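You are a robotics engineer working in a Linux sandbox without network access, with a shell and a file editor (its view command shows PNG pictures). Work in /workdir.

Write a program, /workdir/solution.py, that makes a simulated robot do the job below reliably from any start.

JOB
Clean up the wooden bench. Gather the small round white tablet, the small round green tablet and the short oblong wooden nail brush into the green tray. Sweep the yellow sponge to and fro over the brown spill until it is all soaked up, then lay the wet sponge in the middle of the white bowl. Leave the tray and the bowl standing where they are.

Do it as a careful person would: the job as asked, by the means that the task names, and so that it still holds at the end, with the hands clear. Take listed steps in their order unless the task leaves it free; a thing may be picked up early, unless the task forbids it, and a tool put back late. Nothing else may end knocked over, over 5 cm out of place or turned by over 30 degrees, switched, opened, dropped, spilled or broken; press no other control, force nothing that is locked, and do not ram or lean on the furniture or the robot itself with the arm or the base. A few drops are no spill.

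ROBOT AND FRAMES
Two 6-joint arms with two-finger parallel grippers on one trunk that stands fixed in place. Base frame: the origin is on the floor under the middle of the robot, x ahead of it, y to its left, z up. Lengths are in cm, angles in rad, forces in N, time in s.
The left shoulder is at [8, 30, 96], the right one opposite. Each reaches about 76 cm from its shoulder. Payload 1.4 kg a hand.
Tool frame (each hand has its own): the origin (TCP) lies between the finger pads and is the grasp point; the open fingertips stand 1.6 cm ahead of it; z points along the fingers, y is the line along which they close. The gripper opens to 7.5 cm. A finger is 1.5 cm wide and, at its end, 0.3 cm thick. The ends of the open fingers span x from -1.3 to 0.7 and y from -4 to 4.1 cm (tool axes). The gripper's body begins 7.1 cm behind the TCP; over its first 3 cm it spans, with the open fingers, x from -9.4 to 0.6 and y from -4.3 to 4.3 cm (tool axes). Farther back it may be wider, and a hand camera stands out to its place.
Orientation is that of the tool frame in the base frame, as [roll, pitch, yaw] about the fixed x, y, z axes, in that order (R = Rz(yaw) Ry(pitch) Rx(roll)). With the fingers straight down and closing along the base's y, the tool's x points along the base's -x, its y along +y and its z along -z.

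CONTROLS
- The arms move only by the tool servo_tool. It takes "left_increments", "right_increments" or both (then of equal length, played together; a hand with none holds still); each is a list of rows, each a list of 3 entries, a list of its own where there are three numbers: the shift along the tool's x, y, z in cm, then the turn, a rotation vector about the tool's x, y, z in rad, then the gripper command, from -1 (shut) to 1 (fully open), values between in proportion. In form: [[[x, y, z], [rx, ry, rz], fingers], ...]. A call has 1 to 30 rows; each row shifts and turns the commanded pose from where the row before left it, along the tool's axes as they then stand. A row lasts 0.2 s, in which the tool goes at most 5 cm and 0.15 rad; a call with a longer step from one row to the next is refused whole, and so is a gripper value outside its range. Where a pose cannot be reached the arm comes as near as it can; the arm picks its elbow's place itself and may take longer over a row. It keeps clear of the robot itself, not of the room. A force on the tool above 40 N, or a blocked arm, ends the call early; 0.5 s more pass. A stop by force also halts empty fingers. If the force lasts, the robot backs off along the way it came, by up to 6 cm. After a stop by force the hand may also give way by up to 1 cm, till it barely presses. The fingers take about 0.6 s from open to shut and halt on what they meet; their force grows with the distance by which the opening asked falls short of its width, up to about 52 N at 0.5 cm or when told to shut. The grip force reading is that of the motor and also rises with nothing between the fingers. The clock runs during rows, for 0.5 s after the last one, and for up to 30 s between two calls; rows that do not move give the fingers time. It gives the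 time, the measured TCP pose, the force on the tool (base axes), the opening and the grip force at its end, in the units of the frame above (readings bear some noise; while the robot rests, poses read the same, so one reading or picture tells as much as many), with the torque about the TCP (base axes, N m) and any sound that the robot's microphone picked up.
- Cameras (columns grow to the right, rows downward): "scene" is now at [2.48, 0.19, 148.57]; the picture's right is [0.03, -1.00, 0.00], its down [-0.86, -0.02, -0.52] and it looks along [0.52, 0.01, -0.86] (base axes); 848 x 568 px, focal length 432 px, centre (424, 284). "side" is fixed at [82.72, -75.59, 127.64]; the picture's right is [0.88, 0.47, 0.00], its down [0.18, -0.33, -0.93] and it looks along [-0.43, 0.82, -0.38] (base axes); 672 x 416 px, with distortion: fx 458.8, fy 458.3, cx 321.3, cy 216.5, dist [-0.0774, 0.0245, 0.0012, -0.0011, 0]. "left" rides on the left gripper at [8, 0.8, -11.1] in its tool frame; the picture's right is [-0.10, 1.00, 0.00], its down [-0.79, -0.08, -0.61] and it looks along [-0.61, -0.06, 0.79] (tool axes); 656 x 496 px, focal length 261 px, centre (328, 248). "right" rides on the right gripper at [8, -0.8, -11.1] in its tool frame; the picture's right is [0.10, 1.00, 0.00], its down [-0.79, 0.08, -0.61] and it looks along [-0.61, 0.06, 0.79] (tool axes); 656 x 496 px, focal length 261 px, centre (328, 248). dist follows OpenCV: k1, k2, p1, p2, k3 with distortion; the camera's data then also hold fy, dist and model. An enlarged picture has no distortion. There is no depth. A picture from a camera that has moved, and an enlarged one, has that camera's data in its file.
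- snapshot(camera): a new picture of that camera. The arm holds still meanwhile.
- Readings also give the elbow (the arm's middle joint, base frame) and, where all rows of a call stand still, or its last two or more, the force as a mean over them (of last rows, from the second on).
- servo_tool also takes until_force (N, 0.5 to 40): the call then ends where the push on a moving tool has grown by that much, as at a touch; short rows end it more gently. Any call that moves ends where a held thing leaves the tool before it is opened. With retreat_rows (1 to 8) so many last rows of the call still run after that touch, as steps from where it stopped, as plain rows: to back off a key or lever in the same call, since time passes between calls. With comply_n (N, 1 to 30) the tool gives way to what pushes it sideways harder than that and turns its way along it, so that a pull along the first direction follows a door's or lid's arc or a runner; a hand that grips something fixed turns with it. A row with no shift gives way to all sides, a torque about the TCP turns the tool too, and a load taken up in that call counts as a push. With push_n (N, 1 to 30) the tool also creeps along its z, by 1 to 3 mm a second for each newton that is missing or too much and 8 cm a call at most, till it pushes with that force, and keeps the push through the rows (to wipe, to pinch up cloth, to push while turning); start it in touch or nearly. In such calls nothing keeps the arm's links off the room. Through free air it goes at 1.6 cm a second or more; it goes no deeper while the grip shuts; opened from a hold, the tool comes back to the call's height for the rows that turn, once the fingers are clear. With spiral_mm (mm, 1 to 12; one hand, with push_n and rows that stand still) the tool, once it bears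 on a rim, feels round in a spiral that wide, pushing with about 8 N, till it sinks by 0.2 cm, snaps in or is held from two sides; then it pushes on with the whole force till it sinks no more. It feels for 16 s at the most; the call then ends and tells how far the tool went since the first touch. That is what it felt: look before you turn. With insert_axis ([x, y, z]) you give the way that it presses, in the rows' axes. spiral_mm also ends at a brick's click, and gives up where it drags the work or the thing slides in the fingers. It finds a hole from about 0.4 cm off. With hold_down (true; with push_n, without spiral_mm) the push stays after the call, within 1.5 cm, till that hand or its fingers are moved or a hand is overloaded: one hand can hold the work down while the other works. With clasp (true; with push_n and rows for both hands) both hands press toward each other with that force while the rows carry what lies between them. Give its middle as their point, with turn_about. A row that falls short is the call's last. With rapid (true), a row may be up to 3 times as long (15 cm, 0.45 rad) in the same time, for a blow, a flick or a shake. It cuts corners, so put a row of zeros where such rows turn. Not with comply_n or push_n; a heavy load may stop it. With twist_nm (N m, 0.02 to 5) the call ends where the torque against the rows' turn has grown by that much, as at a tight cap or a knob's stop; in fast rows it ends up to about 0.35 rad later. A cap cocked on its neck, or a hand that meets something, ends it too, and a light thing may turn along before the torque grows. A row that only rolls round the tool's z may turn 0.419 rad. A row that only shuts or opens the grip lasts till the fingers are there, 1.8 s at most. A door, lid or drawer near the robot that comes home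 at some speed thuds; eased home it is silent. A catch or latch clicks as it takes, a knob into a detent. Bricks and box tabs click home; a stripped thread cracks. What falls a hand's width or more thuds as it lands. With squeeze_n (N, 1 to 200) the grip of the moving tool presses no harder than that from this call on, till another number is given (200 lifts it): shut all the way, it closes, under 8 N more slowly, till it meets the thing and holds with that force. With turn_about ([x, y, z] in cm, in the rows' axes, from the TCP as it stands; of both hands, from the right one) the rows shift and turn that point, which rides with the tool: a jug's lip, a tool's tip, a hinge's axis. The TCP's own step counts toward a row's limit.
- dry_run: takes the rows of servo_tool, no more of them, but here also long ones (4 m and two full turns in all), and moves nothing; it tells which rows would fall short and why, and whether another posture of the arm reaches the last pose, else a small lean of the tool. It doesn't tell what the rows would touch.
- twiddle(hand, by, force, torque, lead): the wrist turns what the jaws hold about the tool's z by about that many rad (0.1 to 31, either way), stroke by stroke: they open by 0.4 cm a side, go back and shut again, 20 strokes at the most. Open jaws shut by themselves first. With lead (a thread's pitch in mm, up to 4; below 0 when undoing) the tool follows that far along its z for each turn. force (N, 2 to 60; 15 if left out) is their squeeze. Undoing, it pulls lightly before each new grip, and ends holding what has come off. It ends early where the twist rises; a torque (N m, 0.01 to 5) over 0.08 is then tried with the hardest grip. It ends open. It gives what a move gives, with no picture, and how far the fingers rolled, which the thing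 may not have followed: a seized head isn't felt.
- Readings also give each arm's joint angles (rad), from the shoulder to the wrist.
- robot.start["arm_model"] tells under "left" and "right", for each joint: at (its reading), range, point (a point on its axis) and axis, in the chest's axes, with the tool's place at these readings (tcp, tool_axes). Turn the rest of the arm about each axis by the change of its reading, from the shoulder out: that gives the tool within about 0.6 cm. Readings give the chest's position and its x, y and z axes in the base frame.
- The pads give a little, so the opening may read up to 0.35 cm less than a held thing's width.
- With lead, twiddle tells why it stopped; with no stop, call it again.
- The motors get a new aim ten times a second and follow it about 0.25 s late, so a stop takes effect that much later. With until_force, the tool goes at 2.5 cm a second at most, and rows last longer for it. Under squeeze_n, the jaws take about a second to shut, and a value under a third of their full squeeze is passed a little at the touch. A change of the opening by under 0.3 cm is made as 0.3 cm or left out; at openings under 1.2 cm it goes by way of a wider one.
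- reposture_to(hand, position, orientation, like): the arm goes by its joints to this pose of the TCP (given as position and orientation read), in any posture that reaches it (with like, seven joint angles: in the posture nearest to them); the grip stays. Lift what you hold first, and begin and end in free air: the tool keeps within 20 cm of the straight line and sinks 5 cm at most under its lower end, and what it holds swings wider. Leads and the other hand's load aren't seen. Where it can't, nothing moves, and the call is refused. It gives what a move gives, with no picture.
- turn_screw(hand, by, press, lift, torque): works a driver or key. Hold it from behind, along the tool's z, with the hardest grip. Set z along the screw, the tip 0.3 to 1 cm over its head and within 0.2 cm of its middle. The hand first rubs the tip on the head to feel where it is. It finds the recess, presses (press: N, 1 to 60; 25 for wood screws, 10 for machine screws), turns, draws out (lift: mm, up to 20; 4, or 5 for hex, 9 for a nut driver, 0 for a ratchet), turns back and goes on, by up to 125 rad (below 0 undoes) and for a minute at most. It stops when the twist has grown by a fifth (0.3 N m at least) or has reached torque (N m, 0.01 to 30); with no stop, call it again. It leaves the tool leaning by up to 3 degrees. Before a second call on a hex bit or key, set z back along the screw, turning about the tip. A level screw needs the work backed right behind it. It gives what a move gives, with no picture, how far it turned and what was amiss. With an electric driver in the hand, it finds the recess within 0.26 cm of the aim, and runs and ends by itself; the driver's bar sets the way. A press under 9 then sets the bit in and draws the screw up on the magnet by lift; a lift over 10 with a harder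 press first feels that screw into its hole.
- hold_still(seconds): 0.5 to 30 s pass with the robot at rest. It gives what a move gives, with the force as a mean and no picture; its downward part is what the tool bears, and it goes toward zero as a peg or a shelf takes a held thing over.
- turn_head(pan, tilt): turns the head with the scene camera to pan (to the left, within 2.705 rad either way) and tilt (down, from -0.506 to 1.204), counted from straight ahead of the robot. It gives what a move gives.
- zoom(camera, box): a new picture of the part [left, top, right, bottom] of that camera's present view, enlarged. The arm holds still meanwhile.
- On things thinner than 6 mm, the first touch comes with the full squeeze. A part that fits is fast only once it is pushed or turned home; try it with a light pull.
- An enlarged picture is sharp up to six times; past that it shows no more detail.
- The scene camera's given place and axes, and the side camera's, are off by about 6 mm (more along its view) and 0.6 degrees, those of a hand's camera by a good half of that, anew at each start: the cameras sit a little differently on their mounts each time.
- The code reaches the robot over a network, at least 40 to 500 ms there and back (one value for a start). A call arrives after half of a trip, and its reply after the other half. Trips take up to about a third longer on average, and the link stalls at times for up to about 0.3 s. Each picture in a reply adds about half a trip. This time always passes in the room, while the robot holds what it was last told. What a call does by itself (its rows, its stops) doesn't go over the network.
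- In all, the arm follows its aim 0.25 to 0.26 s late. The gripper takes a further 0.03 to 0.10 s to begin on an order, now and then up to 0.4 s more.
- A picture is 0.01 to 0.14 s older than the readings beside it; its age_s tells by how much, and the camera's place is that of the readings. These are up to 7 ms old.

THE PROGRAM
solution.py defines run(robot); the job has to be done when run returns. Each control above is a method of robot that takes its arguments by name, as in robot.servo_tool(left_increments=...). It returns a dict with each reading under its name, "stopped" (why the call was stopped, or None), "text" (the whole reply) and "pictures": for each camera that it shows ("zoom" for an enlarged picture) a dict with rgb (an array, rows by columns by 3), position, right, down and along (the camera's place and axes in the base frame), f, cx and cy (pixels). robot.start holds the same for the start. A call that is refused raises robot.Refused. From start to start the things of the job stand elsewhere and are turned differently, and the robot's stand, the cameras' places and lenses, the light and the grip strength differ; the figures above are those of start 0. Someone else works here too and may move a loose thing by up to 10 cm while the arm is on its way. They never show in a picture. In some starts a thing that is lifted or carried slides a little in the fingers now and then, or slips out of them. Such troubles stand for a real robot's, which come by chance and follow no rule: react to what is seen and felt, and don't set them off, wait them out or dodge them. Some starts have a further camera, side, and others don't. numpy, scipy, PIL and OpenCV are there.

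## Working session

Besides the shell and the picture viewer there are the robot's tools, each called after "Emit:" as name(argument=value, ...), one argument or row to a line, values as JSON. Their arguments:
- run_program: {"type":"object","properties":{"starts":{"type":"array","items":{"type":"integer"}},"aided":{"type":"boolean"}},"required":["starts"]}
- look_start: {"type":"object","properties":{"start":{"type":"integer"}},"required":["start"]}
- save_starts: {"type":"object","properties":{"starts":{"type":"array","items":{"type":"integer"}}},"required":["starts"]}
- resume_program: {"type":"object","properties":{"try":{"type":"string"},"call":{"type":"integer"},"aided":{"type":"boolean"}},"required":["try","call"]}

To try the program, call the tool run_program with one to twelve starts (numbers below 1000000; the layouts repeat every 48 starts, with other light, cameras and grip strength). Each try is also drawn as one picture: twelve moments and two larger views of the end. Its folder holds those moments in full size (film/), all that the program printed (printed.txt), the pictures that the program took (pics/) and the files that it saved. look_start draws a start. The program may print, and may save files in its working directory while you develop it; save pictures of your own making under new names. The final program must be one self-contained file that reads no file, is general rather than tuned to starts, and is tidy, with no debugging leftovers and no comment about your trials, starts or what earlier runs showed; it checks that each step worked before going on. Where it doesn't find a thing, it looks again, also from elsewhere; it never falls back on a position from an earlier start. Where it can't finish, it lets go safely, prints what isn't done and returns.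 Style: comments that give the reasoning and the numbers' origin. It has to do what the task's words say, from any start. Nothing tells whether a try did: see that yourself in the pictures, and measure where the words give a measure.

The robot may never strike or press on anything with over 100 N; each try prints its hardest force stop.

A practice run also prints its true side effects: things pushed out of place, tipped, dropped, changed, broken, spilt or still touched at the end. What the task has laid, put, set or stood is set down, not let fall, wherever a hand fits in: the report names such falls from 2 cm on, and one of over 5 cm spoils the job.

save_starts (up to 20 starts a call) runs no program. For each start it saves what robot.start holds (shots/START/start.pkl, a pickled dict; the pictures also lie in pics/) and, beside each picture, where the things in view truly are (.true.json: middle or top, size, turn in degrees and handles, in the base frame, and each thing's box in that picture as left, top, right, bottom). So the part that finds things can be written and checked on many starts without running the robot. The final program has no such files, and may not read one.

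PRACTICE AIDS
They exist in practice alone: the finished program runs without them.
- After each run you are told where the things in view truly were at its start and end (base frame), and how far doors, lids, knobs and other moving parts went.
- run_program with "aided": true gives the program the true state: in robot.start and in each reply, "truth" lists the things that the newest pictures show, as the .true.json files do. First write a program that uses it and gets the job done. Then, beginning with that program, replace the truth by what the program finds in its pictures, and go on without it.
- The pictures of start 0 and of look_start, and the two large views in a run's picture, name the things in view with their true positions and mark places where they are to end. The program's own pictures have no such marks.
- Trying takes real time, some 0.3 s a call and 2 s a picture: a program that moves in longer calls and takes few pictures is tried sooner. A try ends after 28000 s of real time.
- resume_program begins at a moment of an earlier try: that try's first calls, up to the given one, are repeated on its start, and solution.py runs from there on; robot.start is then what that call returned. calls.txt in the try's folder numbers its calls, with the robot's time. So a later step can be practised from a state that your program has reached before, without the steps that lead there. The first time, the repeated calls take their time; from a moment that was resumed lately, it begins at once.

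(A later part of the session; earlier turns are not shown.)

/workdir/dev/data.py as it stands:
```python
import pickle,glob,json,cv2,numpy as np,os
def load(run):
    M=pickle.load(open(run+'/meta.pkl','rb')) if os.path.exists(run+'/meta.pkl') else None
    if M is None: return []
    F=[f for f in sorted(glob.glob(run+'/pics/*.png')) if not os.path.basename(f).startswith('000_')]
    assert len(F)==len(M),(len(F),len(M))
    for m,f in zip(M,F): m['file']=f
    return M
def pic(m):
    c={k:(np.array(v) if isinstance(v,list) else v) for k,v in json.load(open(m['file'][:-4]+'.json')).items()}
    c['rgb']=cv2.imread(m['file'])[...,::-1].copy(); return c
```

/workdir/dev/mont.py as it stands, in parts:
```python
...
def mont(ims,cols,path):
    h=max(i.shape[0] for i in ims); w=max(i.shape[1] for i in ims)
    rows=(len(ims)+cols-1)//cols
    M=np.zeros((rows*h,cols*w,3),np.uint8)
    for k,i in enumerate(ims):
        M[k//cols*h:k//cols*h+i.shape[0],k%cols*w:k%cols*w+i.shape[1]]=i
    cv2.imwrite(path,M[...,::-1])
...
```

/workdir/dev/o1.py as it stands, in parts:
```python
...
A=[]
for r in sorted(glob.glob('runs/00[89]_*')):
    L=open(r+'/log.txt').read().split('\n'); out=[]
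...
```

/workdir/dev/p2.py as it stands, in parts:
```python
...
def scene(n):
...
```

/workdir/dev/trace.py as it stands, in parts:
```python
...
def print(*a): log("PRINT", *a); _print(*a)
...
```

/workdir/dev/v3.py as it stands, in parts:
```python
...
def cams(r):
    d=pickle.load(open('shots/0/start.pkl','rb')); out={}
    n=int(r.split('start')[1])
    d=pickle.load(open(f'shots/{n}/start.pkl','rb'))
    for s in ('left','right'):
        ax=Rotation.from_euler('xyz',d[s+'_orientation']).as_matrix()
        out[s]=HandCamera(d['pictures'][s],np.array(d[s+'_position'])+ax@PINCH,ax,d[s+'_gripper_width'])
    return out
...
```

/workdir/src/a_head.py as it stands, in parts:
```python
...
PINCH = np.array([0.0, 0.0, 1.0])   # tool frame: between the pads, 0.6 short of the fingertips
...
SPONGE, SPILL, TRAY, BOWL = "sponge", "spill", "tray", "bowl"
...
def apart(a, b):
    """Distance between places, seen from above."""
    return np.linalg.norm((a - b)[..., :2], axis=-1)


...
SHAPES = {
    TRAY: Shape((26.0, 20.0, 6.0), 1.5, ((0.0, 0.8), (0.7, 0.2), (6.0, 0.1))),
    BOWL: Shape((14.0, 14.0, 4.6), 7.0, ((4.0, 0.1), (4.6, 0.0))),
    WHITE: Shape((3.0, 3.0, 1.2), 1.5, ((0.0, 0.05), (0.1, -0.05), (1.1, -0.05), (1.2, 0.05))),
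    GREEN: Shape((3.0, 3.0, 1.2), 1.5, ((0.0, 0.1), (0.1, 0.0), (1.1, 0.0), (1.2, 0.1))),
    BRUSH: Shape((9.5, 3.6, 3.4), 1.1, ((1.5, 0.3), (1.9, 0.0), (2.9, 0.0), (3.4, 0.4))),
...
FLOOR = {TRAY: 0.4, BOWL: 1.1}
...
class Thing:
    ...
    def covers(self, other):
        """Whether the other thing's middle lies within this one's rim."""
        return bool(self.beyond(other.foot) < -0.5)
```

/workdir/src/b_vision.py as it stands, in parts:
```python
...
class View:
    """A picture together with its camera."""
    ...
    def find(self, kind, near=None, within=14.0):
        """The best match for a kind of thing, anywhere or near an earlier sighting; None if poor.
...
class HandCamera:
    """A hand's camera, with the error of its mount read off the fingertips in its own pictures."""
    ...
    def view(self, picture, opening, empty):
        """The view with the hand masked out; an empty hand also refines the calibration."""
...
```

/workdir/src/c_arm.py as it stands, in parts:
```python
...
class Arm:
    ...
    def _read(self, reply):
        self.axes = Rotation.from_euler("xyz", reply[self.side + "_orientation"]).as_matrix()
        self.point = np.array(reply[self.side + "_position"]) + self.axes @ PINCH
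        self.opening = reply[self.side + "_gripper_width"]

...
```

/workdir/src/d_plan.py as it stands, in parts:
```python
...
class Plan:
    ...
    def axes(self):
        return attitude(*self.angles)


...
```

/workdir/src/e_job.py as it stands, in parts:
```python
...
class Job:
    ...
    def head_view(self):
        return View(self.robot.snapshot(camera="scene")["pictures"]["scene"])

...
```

Emit:
run_program(
  starts=[48,50,51,52,53,54,55,56,57,58,61,65],
)

```text
start 48: the program ran to its end; ended at 204 s after 137 calls; force stops 0; side effects: none; picture: runs/010_start48/film.png
truly, at the start (base frame, cm): descaling tablet middle [43.9, -10.4, 86.6], turned 32.0 degrees; peg tray top [51.2, 34.5, 86.4], turned 74.0 degrees; toilet tablet middle [62.8, -2.6, 86.6], turned -179.0 degrees; nail brush middle [46.5, 15.6, 87.7], turned 4.0 degrees; cleaning sponge middle [57.0, -20.0, 87.7]; manicure bowl top [50.4, -34.7, 86.4], turned 91.0 degrees; manicure bowl middle [50.4, -34.7, 88.3], turned 91.0 degrees; peg tray middle [51.2, 34.5, 89.0], turned 74.0 degrees; right bench top drawer middle [58.8, -18.0, 73.6], slid to 0.0 (shut 0.0, open 34.3); right bench second drawer middle [58.7, -18.0, 59.3], slid to 0.0 (shut 0.0, open 34.3); bench cupboard right door middle [41.9, 27.1, 45.8], turned to 0.0 degrees (shut 0.0, open 100.0); wax spatula middle [75.0, 23.5, 86.1], turned -94.0 degrees
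truly, at the end (base frame, cm): descaling tablet middle [49.1, 29.3, 87.0], turned 75.0 degrees; peg tray top [51.3, 34.5, 86.4], turned 74.0 degrees; toilet tablet middle [53.0, 40.5, 87.0], turned -146.0 degrees; nail brush middle [51.6, 34.9, 88.1], turned -3.0 degrees; cleaning sponge middle [50.5, -34.8, 88.8]; manicure bowl top [50.4, -34.7, 86.4], turned 91.0 degrees; manicure bowl middle [50.4, -34.7, 88.3], turned 91.0 degrees; peg tray middle [51.3, 34.5, 89.0], turned 74.0 degrees
truly, parts that move: right bench top drawer slides from 0 (shut) to 343 (open) mm: 0 at the start, 0 to 0 on the way, 0 at the end; right bench second drawer slides from 0 (shut) to 343 (open) mm: 0 at the start, 0 to 0 on the way, 0 at the end; bench cupboard right door turns from 0 (shut) to 100 (open) degrees: 0 at the start, 0 to 0 on the way, 0 at the end; wax warmer dial turns from 0 (shut) to 180 (open) degrees: 0 at the start, 0 to 0 on the way, 0 at the end; brush washer button button slides from 0 (shut) to 3 (open) mm: -0 at the start, -0 to -0 on the way, -0 at the end; hair dryer slide switch slides from 0 (shut) to 24 (open) mm: 0 at the start, 0 to 0 on the way, 0 at the end

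start 50: the program ran to its end; ended at 195 s after 123 calls; force stops 0; side effects: none; picture: runs/010_start50/film.png
truly, at the start (base frame, cm): descaling tablet middle [41.2, -7.8, 86.6], turned 69.0 degrees; peg tray top [52.7, 32.8, 86.4], turned 99.0 degrees; toilet tablet middle [60.1, -4.6, 86.6], turned -101.0 degrees; nail brush middle [51.6, -1.1, 87.7], turned 113.0 degrees; cleaning sponge middle [57.0, -25.0, 87.7]; manicure bowl middle [54.7, -39.4, 88.3], turned 160.0 degrees; peg tray middle [52.7, 32.8, 89.0], turned 99.0 degrees; right bench top drawer middle [58.8, -23.0, 73.6], slid to 0.0 (shut 0.0, open 34.3); right bench second drawer middle [58.7, -23.0, 59.3], slid to 0.0 (shut 0.0, open 34.3); curd soap bar middle [79.5, -37.0, 87.3], turned -86.0 degrees; face cloth middle [78.3, -14.2, 86.3], its own corners [[67.6, -4.5, 86.5], [68.4, -24.2, 86.3], [88.3, -23.5, 86.3], [87.5, -3.8, 86.4]], 100% lying open; bench cupboard right door middle [41.9, 22.1, 45.8], turned to 0.0 degrees (shut 0.0, open 100.0)
truly, at the end (base frame, cm): descaling tablet middle [53.6, 26.9, 87.0], turned 112.0 degrees; peg tray top [52.7, 32.8, 86.4], turned 99.0 degrees; toilet tablet middle [52.1, 38.8, 87.0], turned -96.0 degrees; nail brush middle [54.8, 33.2, 88.1], turned -178.0 degrees; cleaning sponge middle [54.7, -39.7, 88.8]; peg tray middle [52.7, 32.8, 89.0], turned 99.0 degrees; manicure bowl middle [54.7, -39.4, 88.3], turned 160.0 degrees
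truly, parts that move: right bench top drawer slides from 0 (shut) to 343 (open) mm: 0 at the start, 0 to 0 on the way, 0 at the end; right bench second drawer slides from 0 (shut) to 343 (open) mm: 0 at the start, 0 to 0 on the way, 0 at the end; bench cupboard right door turns from 0 (shut) to 100 (open) degrees: 0 at the start, 0 to 0 on the way, 0 at the end; wax warmer dial turns from 0 (shut) to 180 (open) degrees: 0 at the start, 0 to 0 on the way, 0 at the end; battery tester switch turns from -7 (shut) to 7 (open) degrees: -7 at the start, -7 to -7 on the way, -7 at the end

start 51: the program ran to its end; ended at 204 s after 119 calls; force stops 0; side effects: none; picture: runs/010_start51/film.png
truly, at the start (base frame, cm): descaling tablet middle [42.2, -2.8, 86.6], turned 3.0 degrees; peg tray top [45.3, 34.5, 86.4], turned 166.0 degrees; toilet tablet middle [46.0, 16.6, 86.6], turned -137.0 degrees; nail brush middle [55.1, 8.9, 87.7], turned -143.0 degrees; cleaning sponge middle [52.0, -20.0, 87.7]; manicure bowl top [47.4, -35.5, 86.4], turned 108.0 degrees; peg tray middle [45.3, 34.5, 89.0], turned 166.0 degrees; manicure bowl middle [47.4, -35.5, 88.3], turned 108.0 degrees; wax spatula middle [70.0, 23.5, 86.1], turned -94.0 degrees; rinsing beaker middle [71.0, 38.0, 91.0], turned -90.0 degrees; blush brush middle [73.9, 15.6, 87.4], turned -85.0 degrees; wax pot middle [79.2, 34.4, 89.8], turned -110.0 degrees; measuring jug middle [69.6, 52.3, 92.0], turned -80.0 degrees; right bench top drawer middle [53.8, -18.0, 73.6], slid to 0.0 (shut 0.0, open 34.3); powder brush middle [74.0, 7.4, 87.4], turned -85.0 degrees; battery middle [75.0, 56.9, 88.5], turned -90.0 degrees
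truly, at the end (base frame, cm): descaling tablet middle [39.0, 35.7, 87.0], turned 27.0 degrees; peg tray top [45.3, 34.5, 86.4], turned 166.0 degrees; toilet tablet middle [50.6, 32.8, 87.0], turned -40.0 degrees; nail brush middle [45.3, 34.3, 88.1], turned 74.0 degrees; cleaning sponge middle [47.4, -35.9, 88.8]; manicure bowl top [47.4, -35.5, 86.4], turned 108.0 degrees; peg tray middle [45.3, 34.5, 89.0], turned 166.0 degrees; manicure bowl middle [47.4, -35.5, 88.3], turned 108.0 degrees
truly, parts that move: right bench top drawer slides from 0 (shut) to 343 (open) mm: 0 at the start, 0 to 0 on the way, 0 at the end; right bench second drawer slides from 0 (shut) to 343 (open) mm: 0 at the start, 0 to 0 on the way, 0 at the end; bench cupboard right door turns from 0 (shut) to 100 (open) degrees: 0 at the start, 0 to 0 on the way, 0 at the end; brush washer button button slides from 0 (shut) to 3 (open) mm: -0 at the start, -0 to -0 on the way, -0 at the end

start 52: the program ran to its end; ended at 266 s after 174 calls; force stops 0; side effects: none; picture: runs/010_start52/film.png
truly, at the start (base frame, cm): descaling tablet middle [43.3, 1.5, 86.6], turned -67.0 degrees; peg tray top [49.5, 44.0, 86.4], turned 75.0 degrees; toilet tablet middle [56.6, 14.3, 86.6], turned -58.0 degrees; nail brush middle [45.0, 20.0, 87.7], turned 95.0 degrees; cleaning sponge middle [57.0, -15.0, 87.7]; manicure bowl middle [54.2, -32.0, 88.3], turned -99.0 degrees; peg tray middle [49.5, 44.0, 89.0], turned 75.0 degrees; right bench top drawer middle [58.8, -13.0, 73.6], slid to 0.0 (shut 0.0, open 34.3); right bench second drawer middle [58.7, -13.0, 59.3], slid to 0.0 (shut 0.0, open 34.3); curd soap bar middle [79.5, -27.0, 87.3], turned -86.0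 degrees; bench cupboard right door middle [41.9, 32.1, 45.8], turned to 0.0 degrees (shut 0.0, open 100.0); wax spatula middle [75.0, 28.5, 86.1], turned -94.0 degrees
truly, at the end (base frame, cm): descaling tablet middle [48.3, 39.3, 87.0], turned -19.0 degrees; peg tray top [49.5, 44.0, 86.4], turned 75.0 degrees; toilet tablet middle [51.5, 50.9, 87.0], turned -13.0 degrees; nail brush middle [50.7, 46.7, 88.1], turned -44.0 degrees; cleaning sponge middle [54.3, -32.1, 88.7]; manicure bowl top [54.2, -32.0, 86.4], turned -99.0 degrees; peg tray middle [49.5, 44.0, 89.0], turned 75.0 degrees; manicure bowl middle [54.2, -32.0, 88.3], turned -99.0 degrees
truly, parts that move: right bench top drawer slides from 0 (shut) to 343 (open) mm: 0 at the start, 0 to 0 on the way, 0 at the end; right bench second drawer slides from 0 (shut) to 343 (open) mm: 0 at the start, 0 to 0 on the way, 0 at the end; bench cupboard right door turns from 0 (shut) to 100 (open) degrees: 0 at the start, 0 to 0 on the way, 0 at the end; wax warmer dial turns from 0 (shut) to 180 (open) degrees: 0 at the start, 0 to 0 on the way, 0 at the end
Not done: the green tablet is not in the tray.

start 53: the program ran to its end; ended at 219 s after 126 calls; force stops 0; side effects: none; picture: runs/010_start53/film.png
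truly, at the start (base frame, cm): descaling tablet middle [43.8, -11.8, 86.6], turned -27.0 degrees; peg tray top [50.9, 28.7, 86.4], turned -128.0 degrees; toilet tablet middle [61.9, 2.4, 86.6], turned -134.0 degrees; nail brush middle [48.6, 4.1, 87.7], turned -8.0 degrees; cleaning sponge middle [57.0, -20.0, 87.7]; manicure bowl top [61.6, -35.4, 86.4], turned 91.0 degrees; peg tray middle [50.9, 28.7, 89.0], turned -128.0 degrees; manicure bowl middle [61.6, -35.4, 88.3], turned 91.0 degrees; wax spatula middle [75.0, 23.5, 86.1], turned -94.0 degrees; right bench top drawer middle [58.8, -18.0, 73.6], slid to 0.0 (shut 0.0, open 34.3); rinsing beaker middle [76.0, 38.0, 91.0], turned -90.0 degrees; blush brush middle [78.9, 15.6, 87.4], turned -85.0 degrees; measuring jug middle [74.6, 52.3, 92.0], turned -80.0 degrees; wax pot middle [84.2, 34.4, 89.8], turned -110.0 degrees; powder brush middle [79.0, 7.4, 87.4], turned -85.0 degrees; right bench second drawer middle [58.7, -18.0, 59.3], slid to 0.0 (shut 0.0, open 34.3)
truly, at the end (base frame, cm): descaling tablet middle [54.4, 33.0, 87.0], turned 23.0 degrees; peg tray top [51.0, 28.7, 86.4], turned -128.0 degrees; toilet tablet middle [46.7, 24.0, 87.0], turned -109.0 degrees; nail brush middle [51.0, 28.7, 88.1], turned -12.0 degrees; cleaning sponge middle [61.8, -35.3, 88.8]; manicure bowl top [61.6, -35.4, 86.4], turned 91.0 degrees; peg tray middle [51.0, 28.7, 89.0], turned -128.0 degrees
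truly, parts that move: right bench top drawer slides from 0 (shut) to 343 (open) mm: 0 at the start, 0 to 0 on the way, 0 at the end; right bench second drawer slides from 0 (shut) to 343 (open) mm: 0 at the start, 0 to 0 on the way, 0 at the end; wax warmer dial turns from 0 (shut) to 180 (open) degrees: 0 at the start, 0 to 0 on the way, 0 at the end; brush washer button button slides from 0 (shut) to 3 (open) mm: -0 at the start, -0 to -0 on the way, -0 at the end; bench cupboard right door turns from 0 (shut) to 100 (open) degrees: 0 at the start, 0 to 0 on the way, 0 at the end

start 54: the program ran to its end; ended at 237 s after 123 calls; force stops 0; side effects: none; picture: runs/010_start54/film.png
truly, at the start (base frame, cm): descaling tablet middle [41.9, -5.0, 86.6], turned 117.0 degrees; peg tray top [51.0, 22.2, 86.4], turned 165.0 degrees; toilet tablet middle [61.9, -1.9, 86.6], turned 147.0 degrees; nail brush middle [47.1, 3.2, 87.7], turned 20.0 degrees; cleaning sponge middle [57.0, -20.0, 87.7]; manicure bowl top [49.4, -35.7, 86.4], turned 156.0 degrees; manicure bowl middle [49.4, -35.7, 88.3], turned 156.0 degrees; peg tray middle [51.0, 22.2, 89.0], turned 165.0 degrees; right bench top drawer middle [58.8, -18.0, 73.6], slid to 0.0 (shut 0.0, open 34.3); right bench second drawer middle [58.7, -18.0, 59.3], slid to 0.0 (shut 0.0, open 34.3); bench cupboard right door middle [41.9, 27.1, 45.8], turned to 0.0 degrees (shut 0.0, open 100.0); wax spatula middle [75.0, 23.5, 86.1], turned -94.0 degrees
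truly, at the end (base frame, cm): descaling tablet middle [45.7, 24.8, 87.0], turned 162.0 degrees; peg tray top [51.0, 22.2, 86.4], turned 165.0 degrees; toilet tablet middle [56.6, 21.4, 87.0], turned 149.0 degrees; nail brush middle [51.6, 23.3, 88.1], turned 44.0 degrees; cleaning sponge middle [49.6, -35.6, 88.7]; manicure bowl top [49.4, -35.7, 86.4], turned 156.0 degrees; manicure bowl middle [49.4, -35.7, 88.3], turned 156.0 degrees
truly, parts that move: right bench top drawer slides from 0 (shut) to 343 (open) mm: 0 at the start, 0 to 0 on the way, 0 at the end; right bench second drawer slides from 0 (shut) to 343 (open) mm: 0 at the start, 0 to 0 on the way, 0 at the end; bench cupboard right door turns from 0 (shut) to 100 (open) degrees: 0 at the start, 0 to 0 on the way, 0 at the end; wax warmer dial turns from 0 (shut) to 180 (open) degrees: 0 at the start, 0 to 0 on the way, 0 at the end; brush washer button button slides from 0 (shut) to 3 (open) mm: -0 at the start, -0 to -0 on the way, -0 at the end; hair dryer slide switch slides from 0 (shut) to 24 (open) mm: 0 at the start, 0 to 0 on the way, 0 at the end

start 55: the program ran to its end; ended at 227 s after 126 calls; force stops 0; side effects: none; picture: runs/010_start55/film.png
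truly, at the start (base frame, cm): descaling tablet middle [37.1, -3.1, 86.6], turned -143.0 degrees; toilet tablet middle [38.1, 7.1, 86.6], turned -172.0 degrees; nail brush middle [52.4, 0.1, 87.7], turned -9.0 degrees; cleaning sponge middle [52.0, -20.0, 87.7]; manicure bowl top [50.2, -35.5, 86.4], turned -90.0 degrees; manicure bowl middle [50.2, -35.5, 88.3], turned -90.0 degrees; peg tray middle [45.8, 39.5, 89.0], turned 126.0 degrees; right bench top drawer middle [53.8, -18.0, 73.6], slid to 0.0 (shut 0.0, open 34.3); right bench second drawer middle [53.7, -18.0, 59.3], slid to 0.0 (shut 0.0, open 34.3); wax spatula middle [70.0, 23.5, 86.1], turned -94.0 degrees; bench cupboard right door middle [36.9, 27.1, 45.8], turned to 0.0 degrees (shut 0.0, open 100.0); rinsing beaker middle [71.0, 38.0, 91.0], turned -90.0 degrees; blush brush middle [73.9, 15.6, 87.4], turned -85.0 degrees; curd soap bar middle [74.5, -32.0, 87.3], turned -86.0 degrees
truly, at the end (base frame, cm): descaling tablet middle [42.8, 45.8, 87.0], turned -84.0 degrees; peg tray top [45.8, 39.5, 86.4], turned 126.0 degrees; toilet tablet middle [49.5, 35.4, 87.0], turned -108.0 degrees; nail brush middle [46.3, 40.5, 88.1], turned 33.0 degrees; cleaning sponge middle [50.2, -35.4, 88.7]; manicure bowl top [50.2, -35.5, 86.4], turned -90.0 degrees; peg tray middle [45.8, 39.5, 89.0], turned 126.0 degrees; manicure bowl middle [50.2, -35.5, 88.3], turned -90.0 degrees
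truly, parts that move: right bench top drawer slides from 0 (shut) to 343 (open) mm: 0 at the start, 0 to 0 on the way, 0 at the end; right bench second drawer slides from 0 (shut) to 343 (open) mm: 0 at the start, 0 to 0 on the way, 0 at the end; bench cupboard right door turns from 0 (shut) to 100 (open) degrees: 0 at the start, 0 to 0 on the way, 0 at the end

start 56: the program ran to its end; ended at 223 s after 112 calls; force stops 0; side effects: none; picture: runs/010_start56/film.png
truly, at the start (base frame, cm): descaling tablet middle [42.0, 11.2, 86.6], turned 87.0 degrees; peg tray top [45.7, 32.0, 86.4], turned 136.0 degrees; toilet tablet middle [57.7, 2.0, 86.6], turned -109.0 degrees; nail brush middle [45.0, 2.4, 87.7], turned 100.0 degrees; cleaning sponge middle [52.0, -20.0, 87.7]; manicure bowl top [50.7, -33.7, 86.4], turned 0.0 degrees; peg tray middle [45.7, 32.0, 89.0], turned 136.0 degrees; manicure bowl middle [50.7, -33.7, 88.3], turned 0.0 degrees; wax spatula middle [70.0, 23.5, 86.1], turned -94.0 degrees; rinsing beaker middle [71.0, 38.0, 91.0], turned -90.0 degrees; blush brush middle [73.9, 15.6, 87.4], turned -85.0 degrees; wax pot middle [79.2, 34.4, 89.8], turned -110.0 degrees; measuring jug middle [69.6, 52.3, 92.0], turned -80.0 degrees; right bench top drawer middle [53.8, -18.0, 73.6], slid to 0.0 (shut 0.0, open 34.3); powder brush middle [74.0, 7.4, 87.4], turned -85.0 degrees; wax warmer dial middle [88.5, 31.0, 89.4], turned to 0.0 degrees (shut 0.0, open 180.0)
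truly, at the end (base frame, cm): descaling tablet middle [40.9, 35.7, 87.0], turned 159.0 degrees; peg tray top [45.7, 32.0, 86.4], turned 136.0 degrees; toilet tablet middle [50.0, 27.6, 87.0], turned -78.0 degrees; nail brush middle [46.4, 32.1, 88.1], turned -149.0 degrees; cleaning sponge middle [50.8, -33.7, 88.7]; manicure bowl top [50.7, -33.7, 86.4], turned 0.0 degrees; peg tray middle [45.7, 32.0, 89.0], turned 136.0 degrees; manicure bowl middle [50.7, -33.7, 88.3], turned 0.0 degrees
truly, parts that move: right bench top drawer slides from 0 (shut) to 343 (open) mm: 0 at the start, 0 to 0 on the way, 0 at the end; wax warmer dial turns from 0 (shut) to 180 (open) degrees: 0 at the start, 0 to 0 on the way, 0 at the end; right bench second drawer slides from 0 (shut) to 343 (open) mm: 0 at the start, 0 to 0 on the way, 0 at the end; brush washer button button slides from 0 (shut) to 3 (open) mm: -0 at the start, -0 to -0 on the way, -0 at the end; hair dryer slide switch slides from 0 (shut) to 24 (open) mm: 0 at the start, 0 to 0 on the way, 0 at the end

start 57: the program ran to its end; ended at 231 s after 146 calls; force stops 0; side effects: none; picture: runs/010_start57/film.png
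truly, at the start (base frame, cm): descaling tablet middle [43.7, -6.3, 86.6], turned -30.0 degrees; peg tray top [54.7, 26.6, 86.4], turned 86.0 degrees; toilet tablet middle [65.1, 5.5, 86.6], turned 121.0 degrees; nail brush middle [49.2, 4.8, 87.7], turned -30.0 degrees; cleaning sponge middle [57.0, -20.0, 87.7]; manicure bowl top [45.6, -35.6, 86.4], turned -105.0 degrees; manicure bowl middle [45.6, -35.6, 88.3], turned -105.0 degrees; peg tray middle [54.7, 26.6, 89.0], turned 86.0 degrees; right bench top drawer middle [58.8, -18.0, 73.6], slid to 0.0 (shut 0.0, open 34.3); right bench second drawer middle [58.7, -18.0, 59.3], slid to 0.0 (shut 0.0, open 34.3); bench cupboard right door middle [41.9, 27.1, 45.8], turned to 0.0 degrees (shut 0.0, open 100.0); wax spatula middle [75.0, 23.5, 86.1], turned -94.0 degrees
truly, at the end (base frame, cm): descaling tablet middle [54.2, 32.0, 87.0], turned 16.0 degrees; peg tray top [55.0, 26.5, 86.4], turned 86.0 degrees; toilet tablet middle [54.3, 19.9, 87.0], turned 123.0 degrees; nail brush middle [54.5, 26.4, 88.1], turned -3.0 degrees; cleaning sponge middle [45.5, -35.6, 88.7]; manicure bowl top [45.6, -35.6, 86.4], turned -105.0 degrees; manicure bowl middle [45.6, -35.6, 88.3], turned -105.0 degrees
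truly, parts that move: right bench top drawer slides from 0 (shut) to 343 (open) mm: 0 at the start, 0 to 0 on the way, 0 at the end; right bench second drawer slides from 0 (shut) to 343 (open) mm: 0 at the start, 0 to 0 on the way, 0 at the end; bench cupboard right door turns from 0 (shut) to 100 (open) degrees: 0 at the start, 0 to 0 on the way, 0 at the end; wax warmer dial turns from 0 (shut) to 180 (open) degrees: 0 at the start, 0 to 0 on the way, 0 at the end; brush washer button button slides from 0 (shut) to 3 (open) mm: -0 at the start, -0 to -0 on the way, -0 at the end; hair dryer slide switch slides from 0 (shut) to 24 (open) mm: 0 at the start, 0 to 0 on the way, 0 at the end
Starting over, as the left arm stopped short (stopped in row 5 (left hand): the held thing left the tool; the commanded pose is now the measured one).

start 58: the program ran to its end; ended at 277 s after 169 calls; force stops 0; side effects: none; picture: runs/010_start58/film.png
truly, at the start (base frame, cm): descaling tablet middle [42.9, -0.7, 86.6], turned -121.0 degrees; peg tray top [51.0, 36.7, 86.4], turned -109.0 degrees; toilet tablet middle [58.6, 4.9, 86.6], turned -170.0 degrees; nail brush middle [40.6, 9.1, 87.7], turned 86.0 degrees; cleaning sponge middle [57.0, -20.0, 87.7]; manicure bowl top [50.3, -34.0, 86.4], turned 15.0 degrees; manicure bowl middle [50.3, -34.0, 88.3], turned 15.0 degrees; peg tray middle [51.0, 36.7, 89.0], turned -109.0 degrees; right bench top drawer middle [58.8, -18.0, 73.6], slid to 0.0 (shut 0.0, open 34.3); right bench second drawer middle [58.7, -18.0, 59.3], slid to 0.0 (shut 0.0, open 34.3); bench cupboard right door middle [41.9, 27.1, 45.8], turned to 0.0 degrees (shut 0.0, open 100.0); wax spatula middle [75.0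, 23.5, 86.1], turned -94.0 degrees
truly, at the end (base frame, cm): descaling tablet middle [49.1, 29.5, 87.0], turned 177.0 degrees; peg tray top [51.0, 36.7, 86.4], turned -109.0 degrees; toilet tablet middle [53.7, 41.6, 87.0], turned -121.0 degrees; nail brush middle [50.8, 35.2, 88.1], turned 138.0 degrees; cleaning sponge middle [50.6, -34.1, 89.2]; manicure bowl top [50.3, -34.0, 86.4], turned 15.0 degrees; peg tray middle [51.0, 36.7, 89.0], turned -109.0 degrees; manicure bowl middle [50.3, -34.0, 88.3], turned 15.0 degrees
truly, parts that move: right bench top drawer slides from 0 (shut) to 343 (open) mm: 0 at the start, 0 to 0 on the way, 0 at the end; right bench second drawer slides from 0 (shut) to 343 (open) mm: 0 at the start, 0 to 0 on the way, 0 at the end; bench cupboard right door turns from 0 (shut) to 100 (open) degrees: 0 at the start, 0 to 0 on the way, 0 at the end; wax warmer dial turns from 0 (shut) to 180 (open) degrees: 0 at the start, 0 to 0 on the way, 0 at the end; brush washer button button slides from 0 (shut) to 3 (open) mm: -0 at the start, -0 to -0 on the way, -0 at the end
Starting over, as the left arm stopped short (None).

start 61: the program ran to its end; ended at 213 s after 137 calls; force stops 0; side effects: none; picture: runs/010_start61/film.png
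truly, at the start (base frame, cm): descaling tablet middle [49.9, -3.5, 86.6], turned -6.0 degrees; peg tray top [52.7, 25.6, 86.4], turned -91.0 degrees; toilet tablet middle [67.9, 12.0, 86.6], turned 156.0 degrees; nail brush middle [46.7, 3.2, 87.7], turned 14.0 degrees; cleaning sponge middle [57.0, -25.0, 87.7]; manicure bowl top [61.4, -38.3, 86.4], turned 94.0 degrees; peg tray middle [52.7, 25.6, 89.0], turned -91.0 degrees; manicure bowl middle [61.4, -38.3, 88.3], turned 94.0 degrees; right bench top drawer middle [58.8, -23.0, 73.6], slid to 0.0 (shut 0.0, open 34.3); right bench second drawer middle [58.7, -23.0, 59.3], slid to 0.0 (shut 0.0, open 34.3); curd soap bar middle [79.5, -37.0, 87.3], turned -86.0 degrees; face cloth middle [78.3, -14.2, 86.3], its own corners [[67.6, -4.5, 86.5], [68.4, -24.2, 86.3], [88.3, -23.5, 86.3], [87.5, -3.8, 86.4]], 100% lying open
truly, at the end (base frame, cm): descaling tablet middle [52.7, 31.7, 87.0], turned 10.0 degrees; peg tray top [53.0, 25.5, 86.4], turned -91.0 degrees; toilet tablet middle [52.7, 19.4, 87.0], turned 161.0 degrees; nail brush middle [53.2, 25.7, 88.1], turned 1.0 degrees; cleaning sponge middle [61.6, -38.8, 89.0]; manicure bowl top [61.4, -38.3, 86.4], turned 94.0 degrees; peg tray middle [53.0, 25.5, 89.0], turned -91.0 degrees
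truly, parts that move: right bench top drawer slides from 0 (shut) to 343 (open) mm: 0 at the start, 0 to 0 on the way, 0 at the end; right bench second drawer slides from 0 (shut) to 343 (open) mm: 0 at the start, 0 to 0 on the way, 0 at the end; brush washer button button slides from 0 (shut) to 3 (open) mm: -0 at the start, -0 to -0 on the way, -0 at the end; wax warmer dial turns from 0 (shut) to 180 (open) degrees: 0 at the start, 0 to 0 on the way, 0 at the end

start 65: the program ran to its end; ended at 209 s after 114 calls; force stops 0; side effects: none; picture: runs/010_start65/film.png
truly, at the start (base frame, cm): descaling tablet middle [45.0, 5.4, 86.6], turned -33.0 degrees; peg tray top [50.4, 33.6, 86.4], turned -77.0 degrees; toilet tablet middle [66.1, 5.8, 86.6], turned 165.0 degrees; nail brush middle [47.8, 12.7, 87.7], turned 8.0 degrees; cleaning sponge middle [57.0, -20.0, 87.7]; manicure bowl top [53.5, -35.7, 86.4], turned 126.0 degrees; manicure bowl middle [53.5, -35.7, 88.3], turned 126.0 degrees; peg tray middle [50.4, 33.6, 89.0], turned -77.0 degrees; right bench top drawer middle [58.8, -18.0, 73.6], slid to 0.0 (shut 0.0, open 34.3); right bench second drawer middle [58.7, -18.0, 59.3], slid to 0.0 (shut 0.0, open 34.3); curd soap bar middle [79.5, -32.0, 87.3], turned -86.0 degrees; face cloth middle [78.3, -9.2, 86.3], its own corners [[67.6, 0.5, 86.5], [68.4, -19.2, 86.3], [88.3, -18.5, 86.3], [87.5, 1.2, 86.4]], 100% lying open; bench cupboard right door middle [41.9, 27.1, 45.8], turned to 0.0 degrees (shut 0.0, open 100.0); wax spatula middle [75.0, 23.5, 86.1], turned -94.0 degrees
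truly, at the end (base frame, cm): descaling tablet middle [49.0, 40.2, 87.0], turned 14.0 degrees; peg tray top [50.5, 33.7, 86.4], turned -76.0 degrees; toilet tablet middle [51.9, 28.4, 87.0], turned 170.0 degrees; nail brush middle [50.2, 34.5, 88.1], turned 2.0 degrees; cleaning sponge middle [53.5, -36.0, 88.8]; manicure bowl top [53.5, -35.7, 86.4], turned 126.0 degrees; peg tray middle [50.5, 33.7, 89.0], turned -76.0 degrees; manicure bowl middle [53.5, -35.7, 88.3], turned 126.0 degrees
truly, parts that move: right bench top drawer slides from 0 (shut) to 343 (open) mm: 0 at the start, 0 to 0 on the way, 0 at the end; right bench second drawer slides from 0 (shut) to 343 (open) mm: 0 at the start, 0 to 0 on the way, 0 at the end; bench cupboard right door turns from 0 (shut) to 100 (open) degrees: 0 at the start, 0 to 0 on the way, 0 at the end; brush washer button button slides from 0 (shut) to 3 (open) mm: -0 at the start, -0 to -0 on the way, -0 at the end; wax warmer dial turns from 0 (shut) to 180 (open) degrees: 0 at the start, 0 to 0 on the way, 0 at the end
```

```bash
cd /workdir && for s in 48 50 51 53 54 55 56 57 61 65; do echo -n "$s: "; grep -c "^wipe array" runs/010_start$s/log.txt | tr '\n' ' '; grep "^leftovers" runs/010_start$s/log.txt | cut -c13-30| tr '\n' ' '; grep -c "None$" runs/010_start$s/log.txt; done; echo == 52; grep -A26 "^gather nail" runs/010_start52/log.txt | cut -c1-170; grep -c "None$" runs/010_start52/log.txt; echo == 58; grep -B14 -A8 "PRINT" runs/010_start58/log.txt | cut -c1-170; grep "^pick\|^carry\|^wipe\|^leftov\|None$" runs/010_start58/log.txt | cut -c1-130
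```

```text
48: 1  array(6860, 3)   []   []  0
50: 1  array(6838, 3)   []   []  0
51: 1  array(6696, 3)   []   []  0
53: 1  array(6691, 3)   []   []  0
54: 1  array(7027, 3)   []   []  0
55: 1  array(6763, 3)   []   []  0
56: 1  array(6657, 3)   []   []  0
57: 1  array(6676, 3)   []   []  0
61: 1  array(6643, 3)   []   []  0
65: 1  array(6573, 3)   []   []  0
== 52
gather nail brush []
pick left nail [45.05 20.72 86.  ] yaw 95 m 0.75 plan[45.05 20.72 87.9 ] [274.53   0.     0.  ] cost 0.13
    set_grip 6.00 -> None at [18.2  52.06 97.  ] lag [0.2  0.06 0.  ] ang [60. -0.  0.] w 4.26 t 84
    travel [45.05 20.72 95.  ] axes[-85.  -0.   0.] 95.00 -> None at [45.   20.94 95.27] lag [-0.05  0.22  0.27] ang [-85.   0.   0.] w 5.95 t 91
  find nail brush hand -> nail [44.82 19.96 86.41] yaw 93 m 0.71
    settle [44.82 19.96 92.01] axes[-87.  -0.   0.] -> None at [44.82 19.97 91.84] lag [0.15 0.14 0.25] ang [-87.  -0.   0.] w 5.95 t 94
  find nail brush hand -> nail [44.94 20.   86.38] yaw 93 m 0.63
    settle [44.94 20.   91.98] axes[-87.  -0.   0.] -> None at [44.91 20.03 92.08] lag [0.05 0.1  0.1 ] ang [-87.   0.   0.] w 5.95 t 95
    settle [44.94 20.   88.28] axes[-87.  -0.   0.] -> None at [44.86 20.07 87.95] lag [0.29 0.01 0.4 ] ang [-87.   0.   0.] w 5.95 t 97
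    set_grip 0 -> None at [44.78 20.06 87.77] lag [ 0.21 -0.    0.22] ang [-87.   0.   0.] w 3.57 t 100
carry plan[50.52 46.33 88.31] [135.     0.     0.32] cost 0.44
    rise 96.40 -> None at [44.63 20.18 96.78] lag [ 0.06  0.12 -0.42] ang [-87.  -0.  -1.] w 3.57 t 102
    travel [50.52 46.33 96.9 ] axes[135.  -0.   0.] 94.50 -> None at [50.45 46.22 97.02] lag [-0.07 -0.11  0.12] ang [134.  -1.  -4.] w 3.57 t 109
  find tray head -> tray[50.21 45.35 86.  ] yaw 74 m 0.72
set_down [50.52 46.33 88.31] axes[135.  -0.   0.]
    settle [50.52 46.33 97.02] axes[135.  -0.   0.] -> None at [50.58 46.29 97.11] lag [ 0.02 -0.09  0.09] ang [134.  -1.  -4.] w 3.57 t 111
    settle [50.52 46.33 90.51] axes[135.  -0.   0.] -> None at [50.57 46.45 90.97] lag [0.06 0.08 0.46] ang [135.  -0.  -0.] w 3.57 t 112
    touch_down 89.01 axes[135.  -0.   0.] -> True at [50.72 46.42 88.4 ] lag [0.2  0.05 0.62] ang [135.  -0.  -0.] w 3.55 t 117
    set_grip 4.90 -> None at [50.75 46.41 88.38] lag [0.24 0.04 0.6 ] ang [135.  -0.  -0.] w 4.86 t 119
    rise 95.00 -> None at [50.62 46.39 95.02] lag [ 0.11  0.01 -0.78] ang [135.  -1.  -1.] w 4.86 t 120
    rise 95.00 -> None at [50.62 46.39 95.02] lag [ 0.11  0.01 -0.78] ang [135.  -1.  -1.] w 4.86 t 120
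    travel [18. 52. 97.] axes[60. -0.  0.] 95.00 -> None at [18.19 52.16 96.99] lag [ 0.19  0.16 -0.01] ang [60. -0.  0.] w 4.86 t 123
  find green tablet head -> None
  find green tablet head -> None
  find green tablet head -> None
  find green tablet head -> None
  find green tablet head -> None
29
== 58
   spill (1541, array([ 49.4, -14.2,  86. ]), array([57.2, -4.4, 86. ]))
gather white tablet ['green tablet', 'nail brush']
pick left white[43.1 -0.9 86. ] yaw -0 m 0.78 plan[43.1 -0.9 86.8] [-40.  10.   0.] cost 0.11
    set_grip 5.40 -> None at [17.9  52.07 96.86] lag [-0.1   0.06 -0.14] ang [60.  0.  0.] w 7.52 t 9
    travel [43.1 -0.9 95. ] axes[-40.  10.   0.] 95.00 -> None at [43.63 -1.48 95.61] lag [ 0.53 -0.58  0.6 ] ang [-40.  15.  -0.] w 5.40 t 18
  find white tablet hand -> white[43.93 -2.36 87.18] yaw -2 m 0.88
    settle [43.93 -2.36 90.58] axes[-40.  10.   0.] -> None at [43.87 -2.33 90.8 ] lag [-0.23  0.65  1.14] ang [-40.  12.   0.] w 5.40 t 25
  find white tablet hand -> white[43.66 -2.3  87.01] yaw -0 m 0.88
    settle [43.66 -2.3  90.41] axes[-40.  10.   0.] -> None at [43.8  -2.33 90.8 ] lag [0.03 0.3  0.39] ang [-40.  12.   0.] w 5.40 t 27
straddle left white[43.66 -2.3  87.01] yaw -0 m 0.88 axes[-40.  10.   0.]
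    touch_down 87.81 axes[-40.  10.   0.] -> True at [44.2  -2.27 90.83] lag [0.43 0.35 0.81] ang [-40.  12.   1.] w 5.40 t 30
  find white tablet hand -> white[43.93 -2.1  87.08] yaw -0 m 0.88
    rise 90.08 axes[-40.  10.   0.] -> None at [44.2  -2.27 90.83] lag [0.43 0.35 0.81] ang [-40.  12.   1.] w 5.40 t 30
    settle [43.93 -2.1  90.08] axes[-40.  10.   0.] -> None at [43.66 -2.23 90.62] lag [-0.81 -0.72  3.08] ang [-40.  12.  -0.] w 5.36 t 36
PRINT Starting over, as the left arm stopped short (None).
let_go
    rise 95.00 -> None at [44.36 -2.04 94.98] lag [ 0.81  0.23 -1.69] ang [-40.  17.  -0.] w 5.40 t 42
    travel [18. 52. 97.] axes[60. -0.  0.] 95.00 -> None at [18.78 52.43 96.25] lag [ 0.78  0.43 -0.75] ang [60.  1. -0.] w 5.40 t 47
survey -> None 
   tray[51.2  36.31 86.  ] yaw 71 m 0.83
   bowl[ 50.36 -34.3   86.  ] yaw 0 m 0.70
   white[43.12 -0.85 86.  ] yaw -0 m 0.82
   green[58.86  4.62 86.  ] yaw 0 m 0.90
pick left white[43.1 -0.9 86. ] yaw -0 m 0.78 plan[43.1 -0.9 86.8] [-40.  10.   0.] cost 0.11
pick left white[43.12 -0.85 86.  ] yaw -0 m 0.82 plan[43.12 -0.85 86.8 ] [65.  5.  0.] cost 0.34
carry plan[48.98 29.36 87.21] [ 0.    5.   -1.58] cost 0.02
pick left green[58.86  4.62 86.  ] yaw 0 m 0.90 plan[58.86  4.62 86.8 ] [-35.   32.5   0. ] cost 1.18
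carry plan[54.33 42.11 87.53] [15.   20.    1.01] cost 0.48
pick left nail [45.05  5.95 86.  ] yaw 77 m 0.86 plan[45.05  5.95 87.9 ] [257.41   0.     0.  ] cost 0.13
carry plan[51.47 35.31 88.34] [-45.     0.     1.01] cost 0.08
wipe_and_stow
leftovers -> array(6683, 3) 
pick right spong[ 57.12 -20.37  86.  ] yaw 11 m 0.87 plan[ 57.12 -20.37  87.8 ] [11.44 25.    0.  ] cost 0.69
wipe array(8224, 3) 0.80
carry plan[ 50.24 -33.91  88.97] [ 0.   25.    0.38] cost 0.40
leftovers -> [] 
leftovers -> [] 
```

```bash
cd /workdir && python - <<'E'
import sys,glob; sys.path.insert(0,'dev')
import cv2; from mont import mont
r='runs/010_start58/pics/'
S=sorted(glob.glob(r+'*scene.png')); L=sorted(glob.glob(r+'*left.png')); R=sorted(glob.glob(r+'*right.png')); print(S[1:3],L[1:4])
f=lambda p:cv2.imread(p)[...,::-1]
ims=[f(S[1])[130:430,200:700],f(L[1])[:300,80:580],f(L[2])[:300,80:580],f(S[2])[130:430,200:700],f(R[-1])[:300,80:580],cv2.resize(f(S[-1])[220:340,500:700],(500,300),interpolation=cv2.INTER_CUBIC)]
mont(ims,3,'dev/a.png')
E
grep -A8 "find bowl hand" runs/010_start58/log.txt | cut -c1-170
```

```text
['runs/010_start58/pics/007_scene.png', 'runs/010_start58/pics/037_scene.png'] ['runs/010_start58/pics/010_left.png', 'runs/010_start58/pics/017_left.png', 'runs/010_start58/pics/022_left.png']
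  find bowl hand -> bowl[ 50.78 -34.47  86.58] yaw 3 m 0.80
set_down [ 50.66 -34.66  90.84] axes[ 0. 25.  0.]
    settle [ 50.66 -34.66  96.37] axes[ 0. 25.  0.] -> None at [ 50.24 -34.57  96.41] lag [-0.48  0.14  0.03] ang [ 0. 24.  0.] w 2.80 t 258
    settle [ 50.66 -34.66  93.04] axes[ 0. 25.  0.] -> None at [ 50.88 -34.59  93.77] lag [-0.03  0.14  0.72] ang [ 0. 25.  0.] w 2.80 t 260
    touch_down 91.54 axes[ 0. 25.  0.] -> True at [ 50.92 -34.64  89.91] lag [0.02 0.09 0.92] ang [ 0. 26.  0.] w 2.84 t 267
    set_grip 7.30 -> None at [ 50.97 -34.6   89.44] lag [0.06 0.13 0.45] ang [ 0. 25.  0.] w 7.32 t 269
    rise 95.00 -> None at [ 50.71 -34.58  94.88] lag [-0.2   0.15 -0.92] ang [ 0. 24.  0.] w 7.32 t 270
    rise 95.00 -> None at [ 50.71 -34.58  94.88] lag [-0.2   0.15 -0.92] ang [ 0. 24.  0.] w 7.32 t 270
    travel [ 18. -52.  97.] axes[-60.  -0.   0.] 95.00 -> None at [ 18.33 -52.27  96.8 ] lag [ 0.33 -0.27 -0.2 ] ang [-59.   0.   0.] w 7.32 t 274
```

View /workdir/dev/a.png

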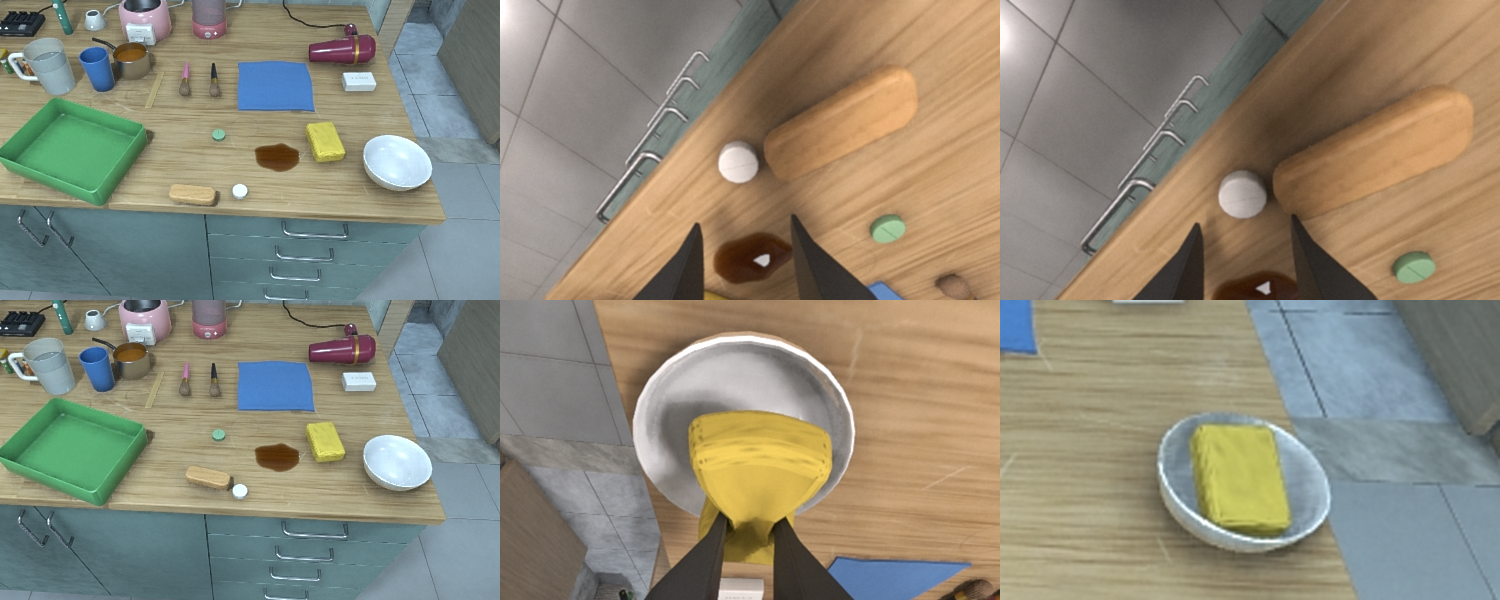

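```bash
cd /workdir && cat > dev/v8.py <<'E'
from v1 import *
import glob,re,os
from multiprocessing import Pool
d=pickle.load(open('shots/0/start.pkl','rb'))
def one(r):
    C={}
    for s in ('left','right'):
        ax=Rotation.from_euler('xyz',d[s+'_orientation']).as_matrix()
        C[s]=HandCamera(d['pictures'][s],np.array(d[s+'_position'])+ax@PINCH,ax,7.5); C[s].match=.35; C[s].error=np.zeros(3)
    F=sorted(f for f in glob.glob(r+'/pics/*.png') if '/000_' not in f); out=[]; last=None; n=0
    for prev,f in zip(F,F[1:]):
        if 'scene' in prev: last=prev
        side=f[:-4].split('_')[-1]
        if side in C and ('scene' in prev) and int(f.split('/')[-1][:3])-int(prev.split('/')[-1][:3])<5:
            o=View(pic(dict(file=last))); T={k:t for k in SHAPES if (t:=o.find(k))}
            if TRAY not in T: continue
            v=C[side].view(pic(dict(file=f)),5.5,True)
            S={k:v.find(k,t) for k,t in T.items() if k not in FLOOR and not T[TRAY].covers(t)}
            S={k:t for k,t in S.items() if t}
            if not S: continue
            tip=v.place+v.axes[2]*14; tk=min(S,key=lambda k:apart(T[k].foot,tip)); off=S[tk].foot-T[tk].foot
            for k,t in S.items():
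                if k!=tk:
                    n+=1; e=apart(t.foot-off,T[k].foot)
                    if e>1.5: out.append('%s %s: %s e %.1f dist %.0f m %.2f'%(f.split('/')[-1][:3],tk[:5],k[:5],e,apart(t.foot,S[tk].foot),t.match))
    return r[5:],n,out
with Pool(os.cpu_count()) as p:
    for x in p.map(one,sorted(glob.glob('runs/00[89]_*')+glob.glob('runs/010_*'))): print(*x)
E
nproc; time python dev/v8.py; grep -h "^    settle\|^    travel" runs/0{08,09,10}_*/log.txt | sed 's/.*lag \[\([^]]*\)\].*/\1/' | awk '{print $3}' | sort -n | awk '{a[NR]=$1} END{print NR,a[1],a[int(NR*.01)],a[int(NR*.99)],a[NR-2],a[NR-1],a[NR]}'
```

```text
2
008_start13 5 ['047 green: spong e 5.1 dist 41 m 0.72']
008_start15 5 ['081 green: spong e 2.0 dist 39 m 0.87']
008_start2 6 ['010 white: green e 2.5 dist 21 m 0.90', '010 white: spong e 2.5 dist 25 m 0.79', '049 nail : green e 2.1 dist 11 m 0.82', '049 nail : spong e 3.4 dist 27 m 0.87']
009_start10 5 ['010 white: spong e 8.8 dist 33 m 0.70', '075 nail : spong e 8.4 dist 42 m 0.57']
009_start11 3 []
009_start12 4 ['041 green: spong e 3.0 dist 36 m 0.62']
009_start14 3 ['078 nail : spong e 1.6 dist 31 m 0.86']
009_start16 6 ['010 white: spong e 3.8 dist 25 m 0.85', '039 green: spong e 2.7 dist 27 m 0.54']
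009_start17 2 []
009_start18 4 []
009_start19 6 ['010 white: spong e 4.7 dist 38 m 0.84']
010_start48 4 ['094 nail : spong e 1.7 dist 37 m 0.87']
010_start50 6 ['010 white: green e 1.8 dist 21 m 0.90']
010_start51 6 []
010_start52 3 []
010_start53 4 ['011 white: green e 1.8 dist 24 m 0.86']
010_start54 5 []
010_start55 5 ['010 white: spong e 1.7 dist 22 m 0.88', '075 nail : spong e 1.7 dist 19 m 0.85']
010_start56 3 []
010_start57 6 ['010 white: spong e 1.5 dist 18 m 0.86', '044 green: spong e 9.7 dist 33 m 0.73', '072 nail : spong e 4.2 dist 30 m 0.81', '089 nail : spong e 4.9 dist 31 m 0.87']
010_start58 7 ['010 white: nail  e 5.3 dist 7 m 0.83', '010 white: spong e 4.6 dist 28 m 0.70', '040 white: green e 1.5 dist 18 m 0.88', '123 nail : spong e 7.1 dist 36 m 0.82']
010_start61 5 ['054 green: spong e 4.9 dist 41 m 0.78']
010_start65 2 []
812 -1.88 -1.25 0.79 1. 1.14 3.08
real	0m40.992s
user	1m17.210s
sys	0m0.660s
```

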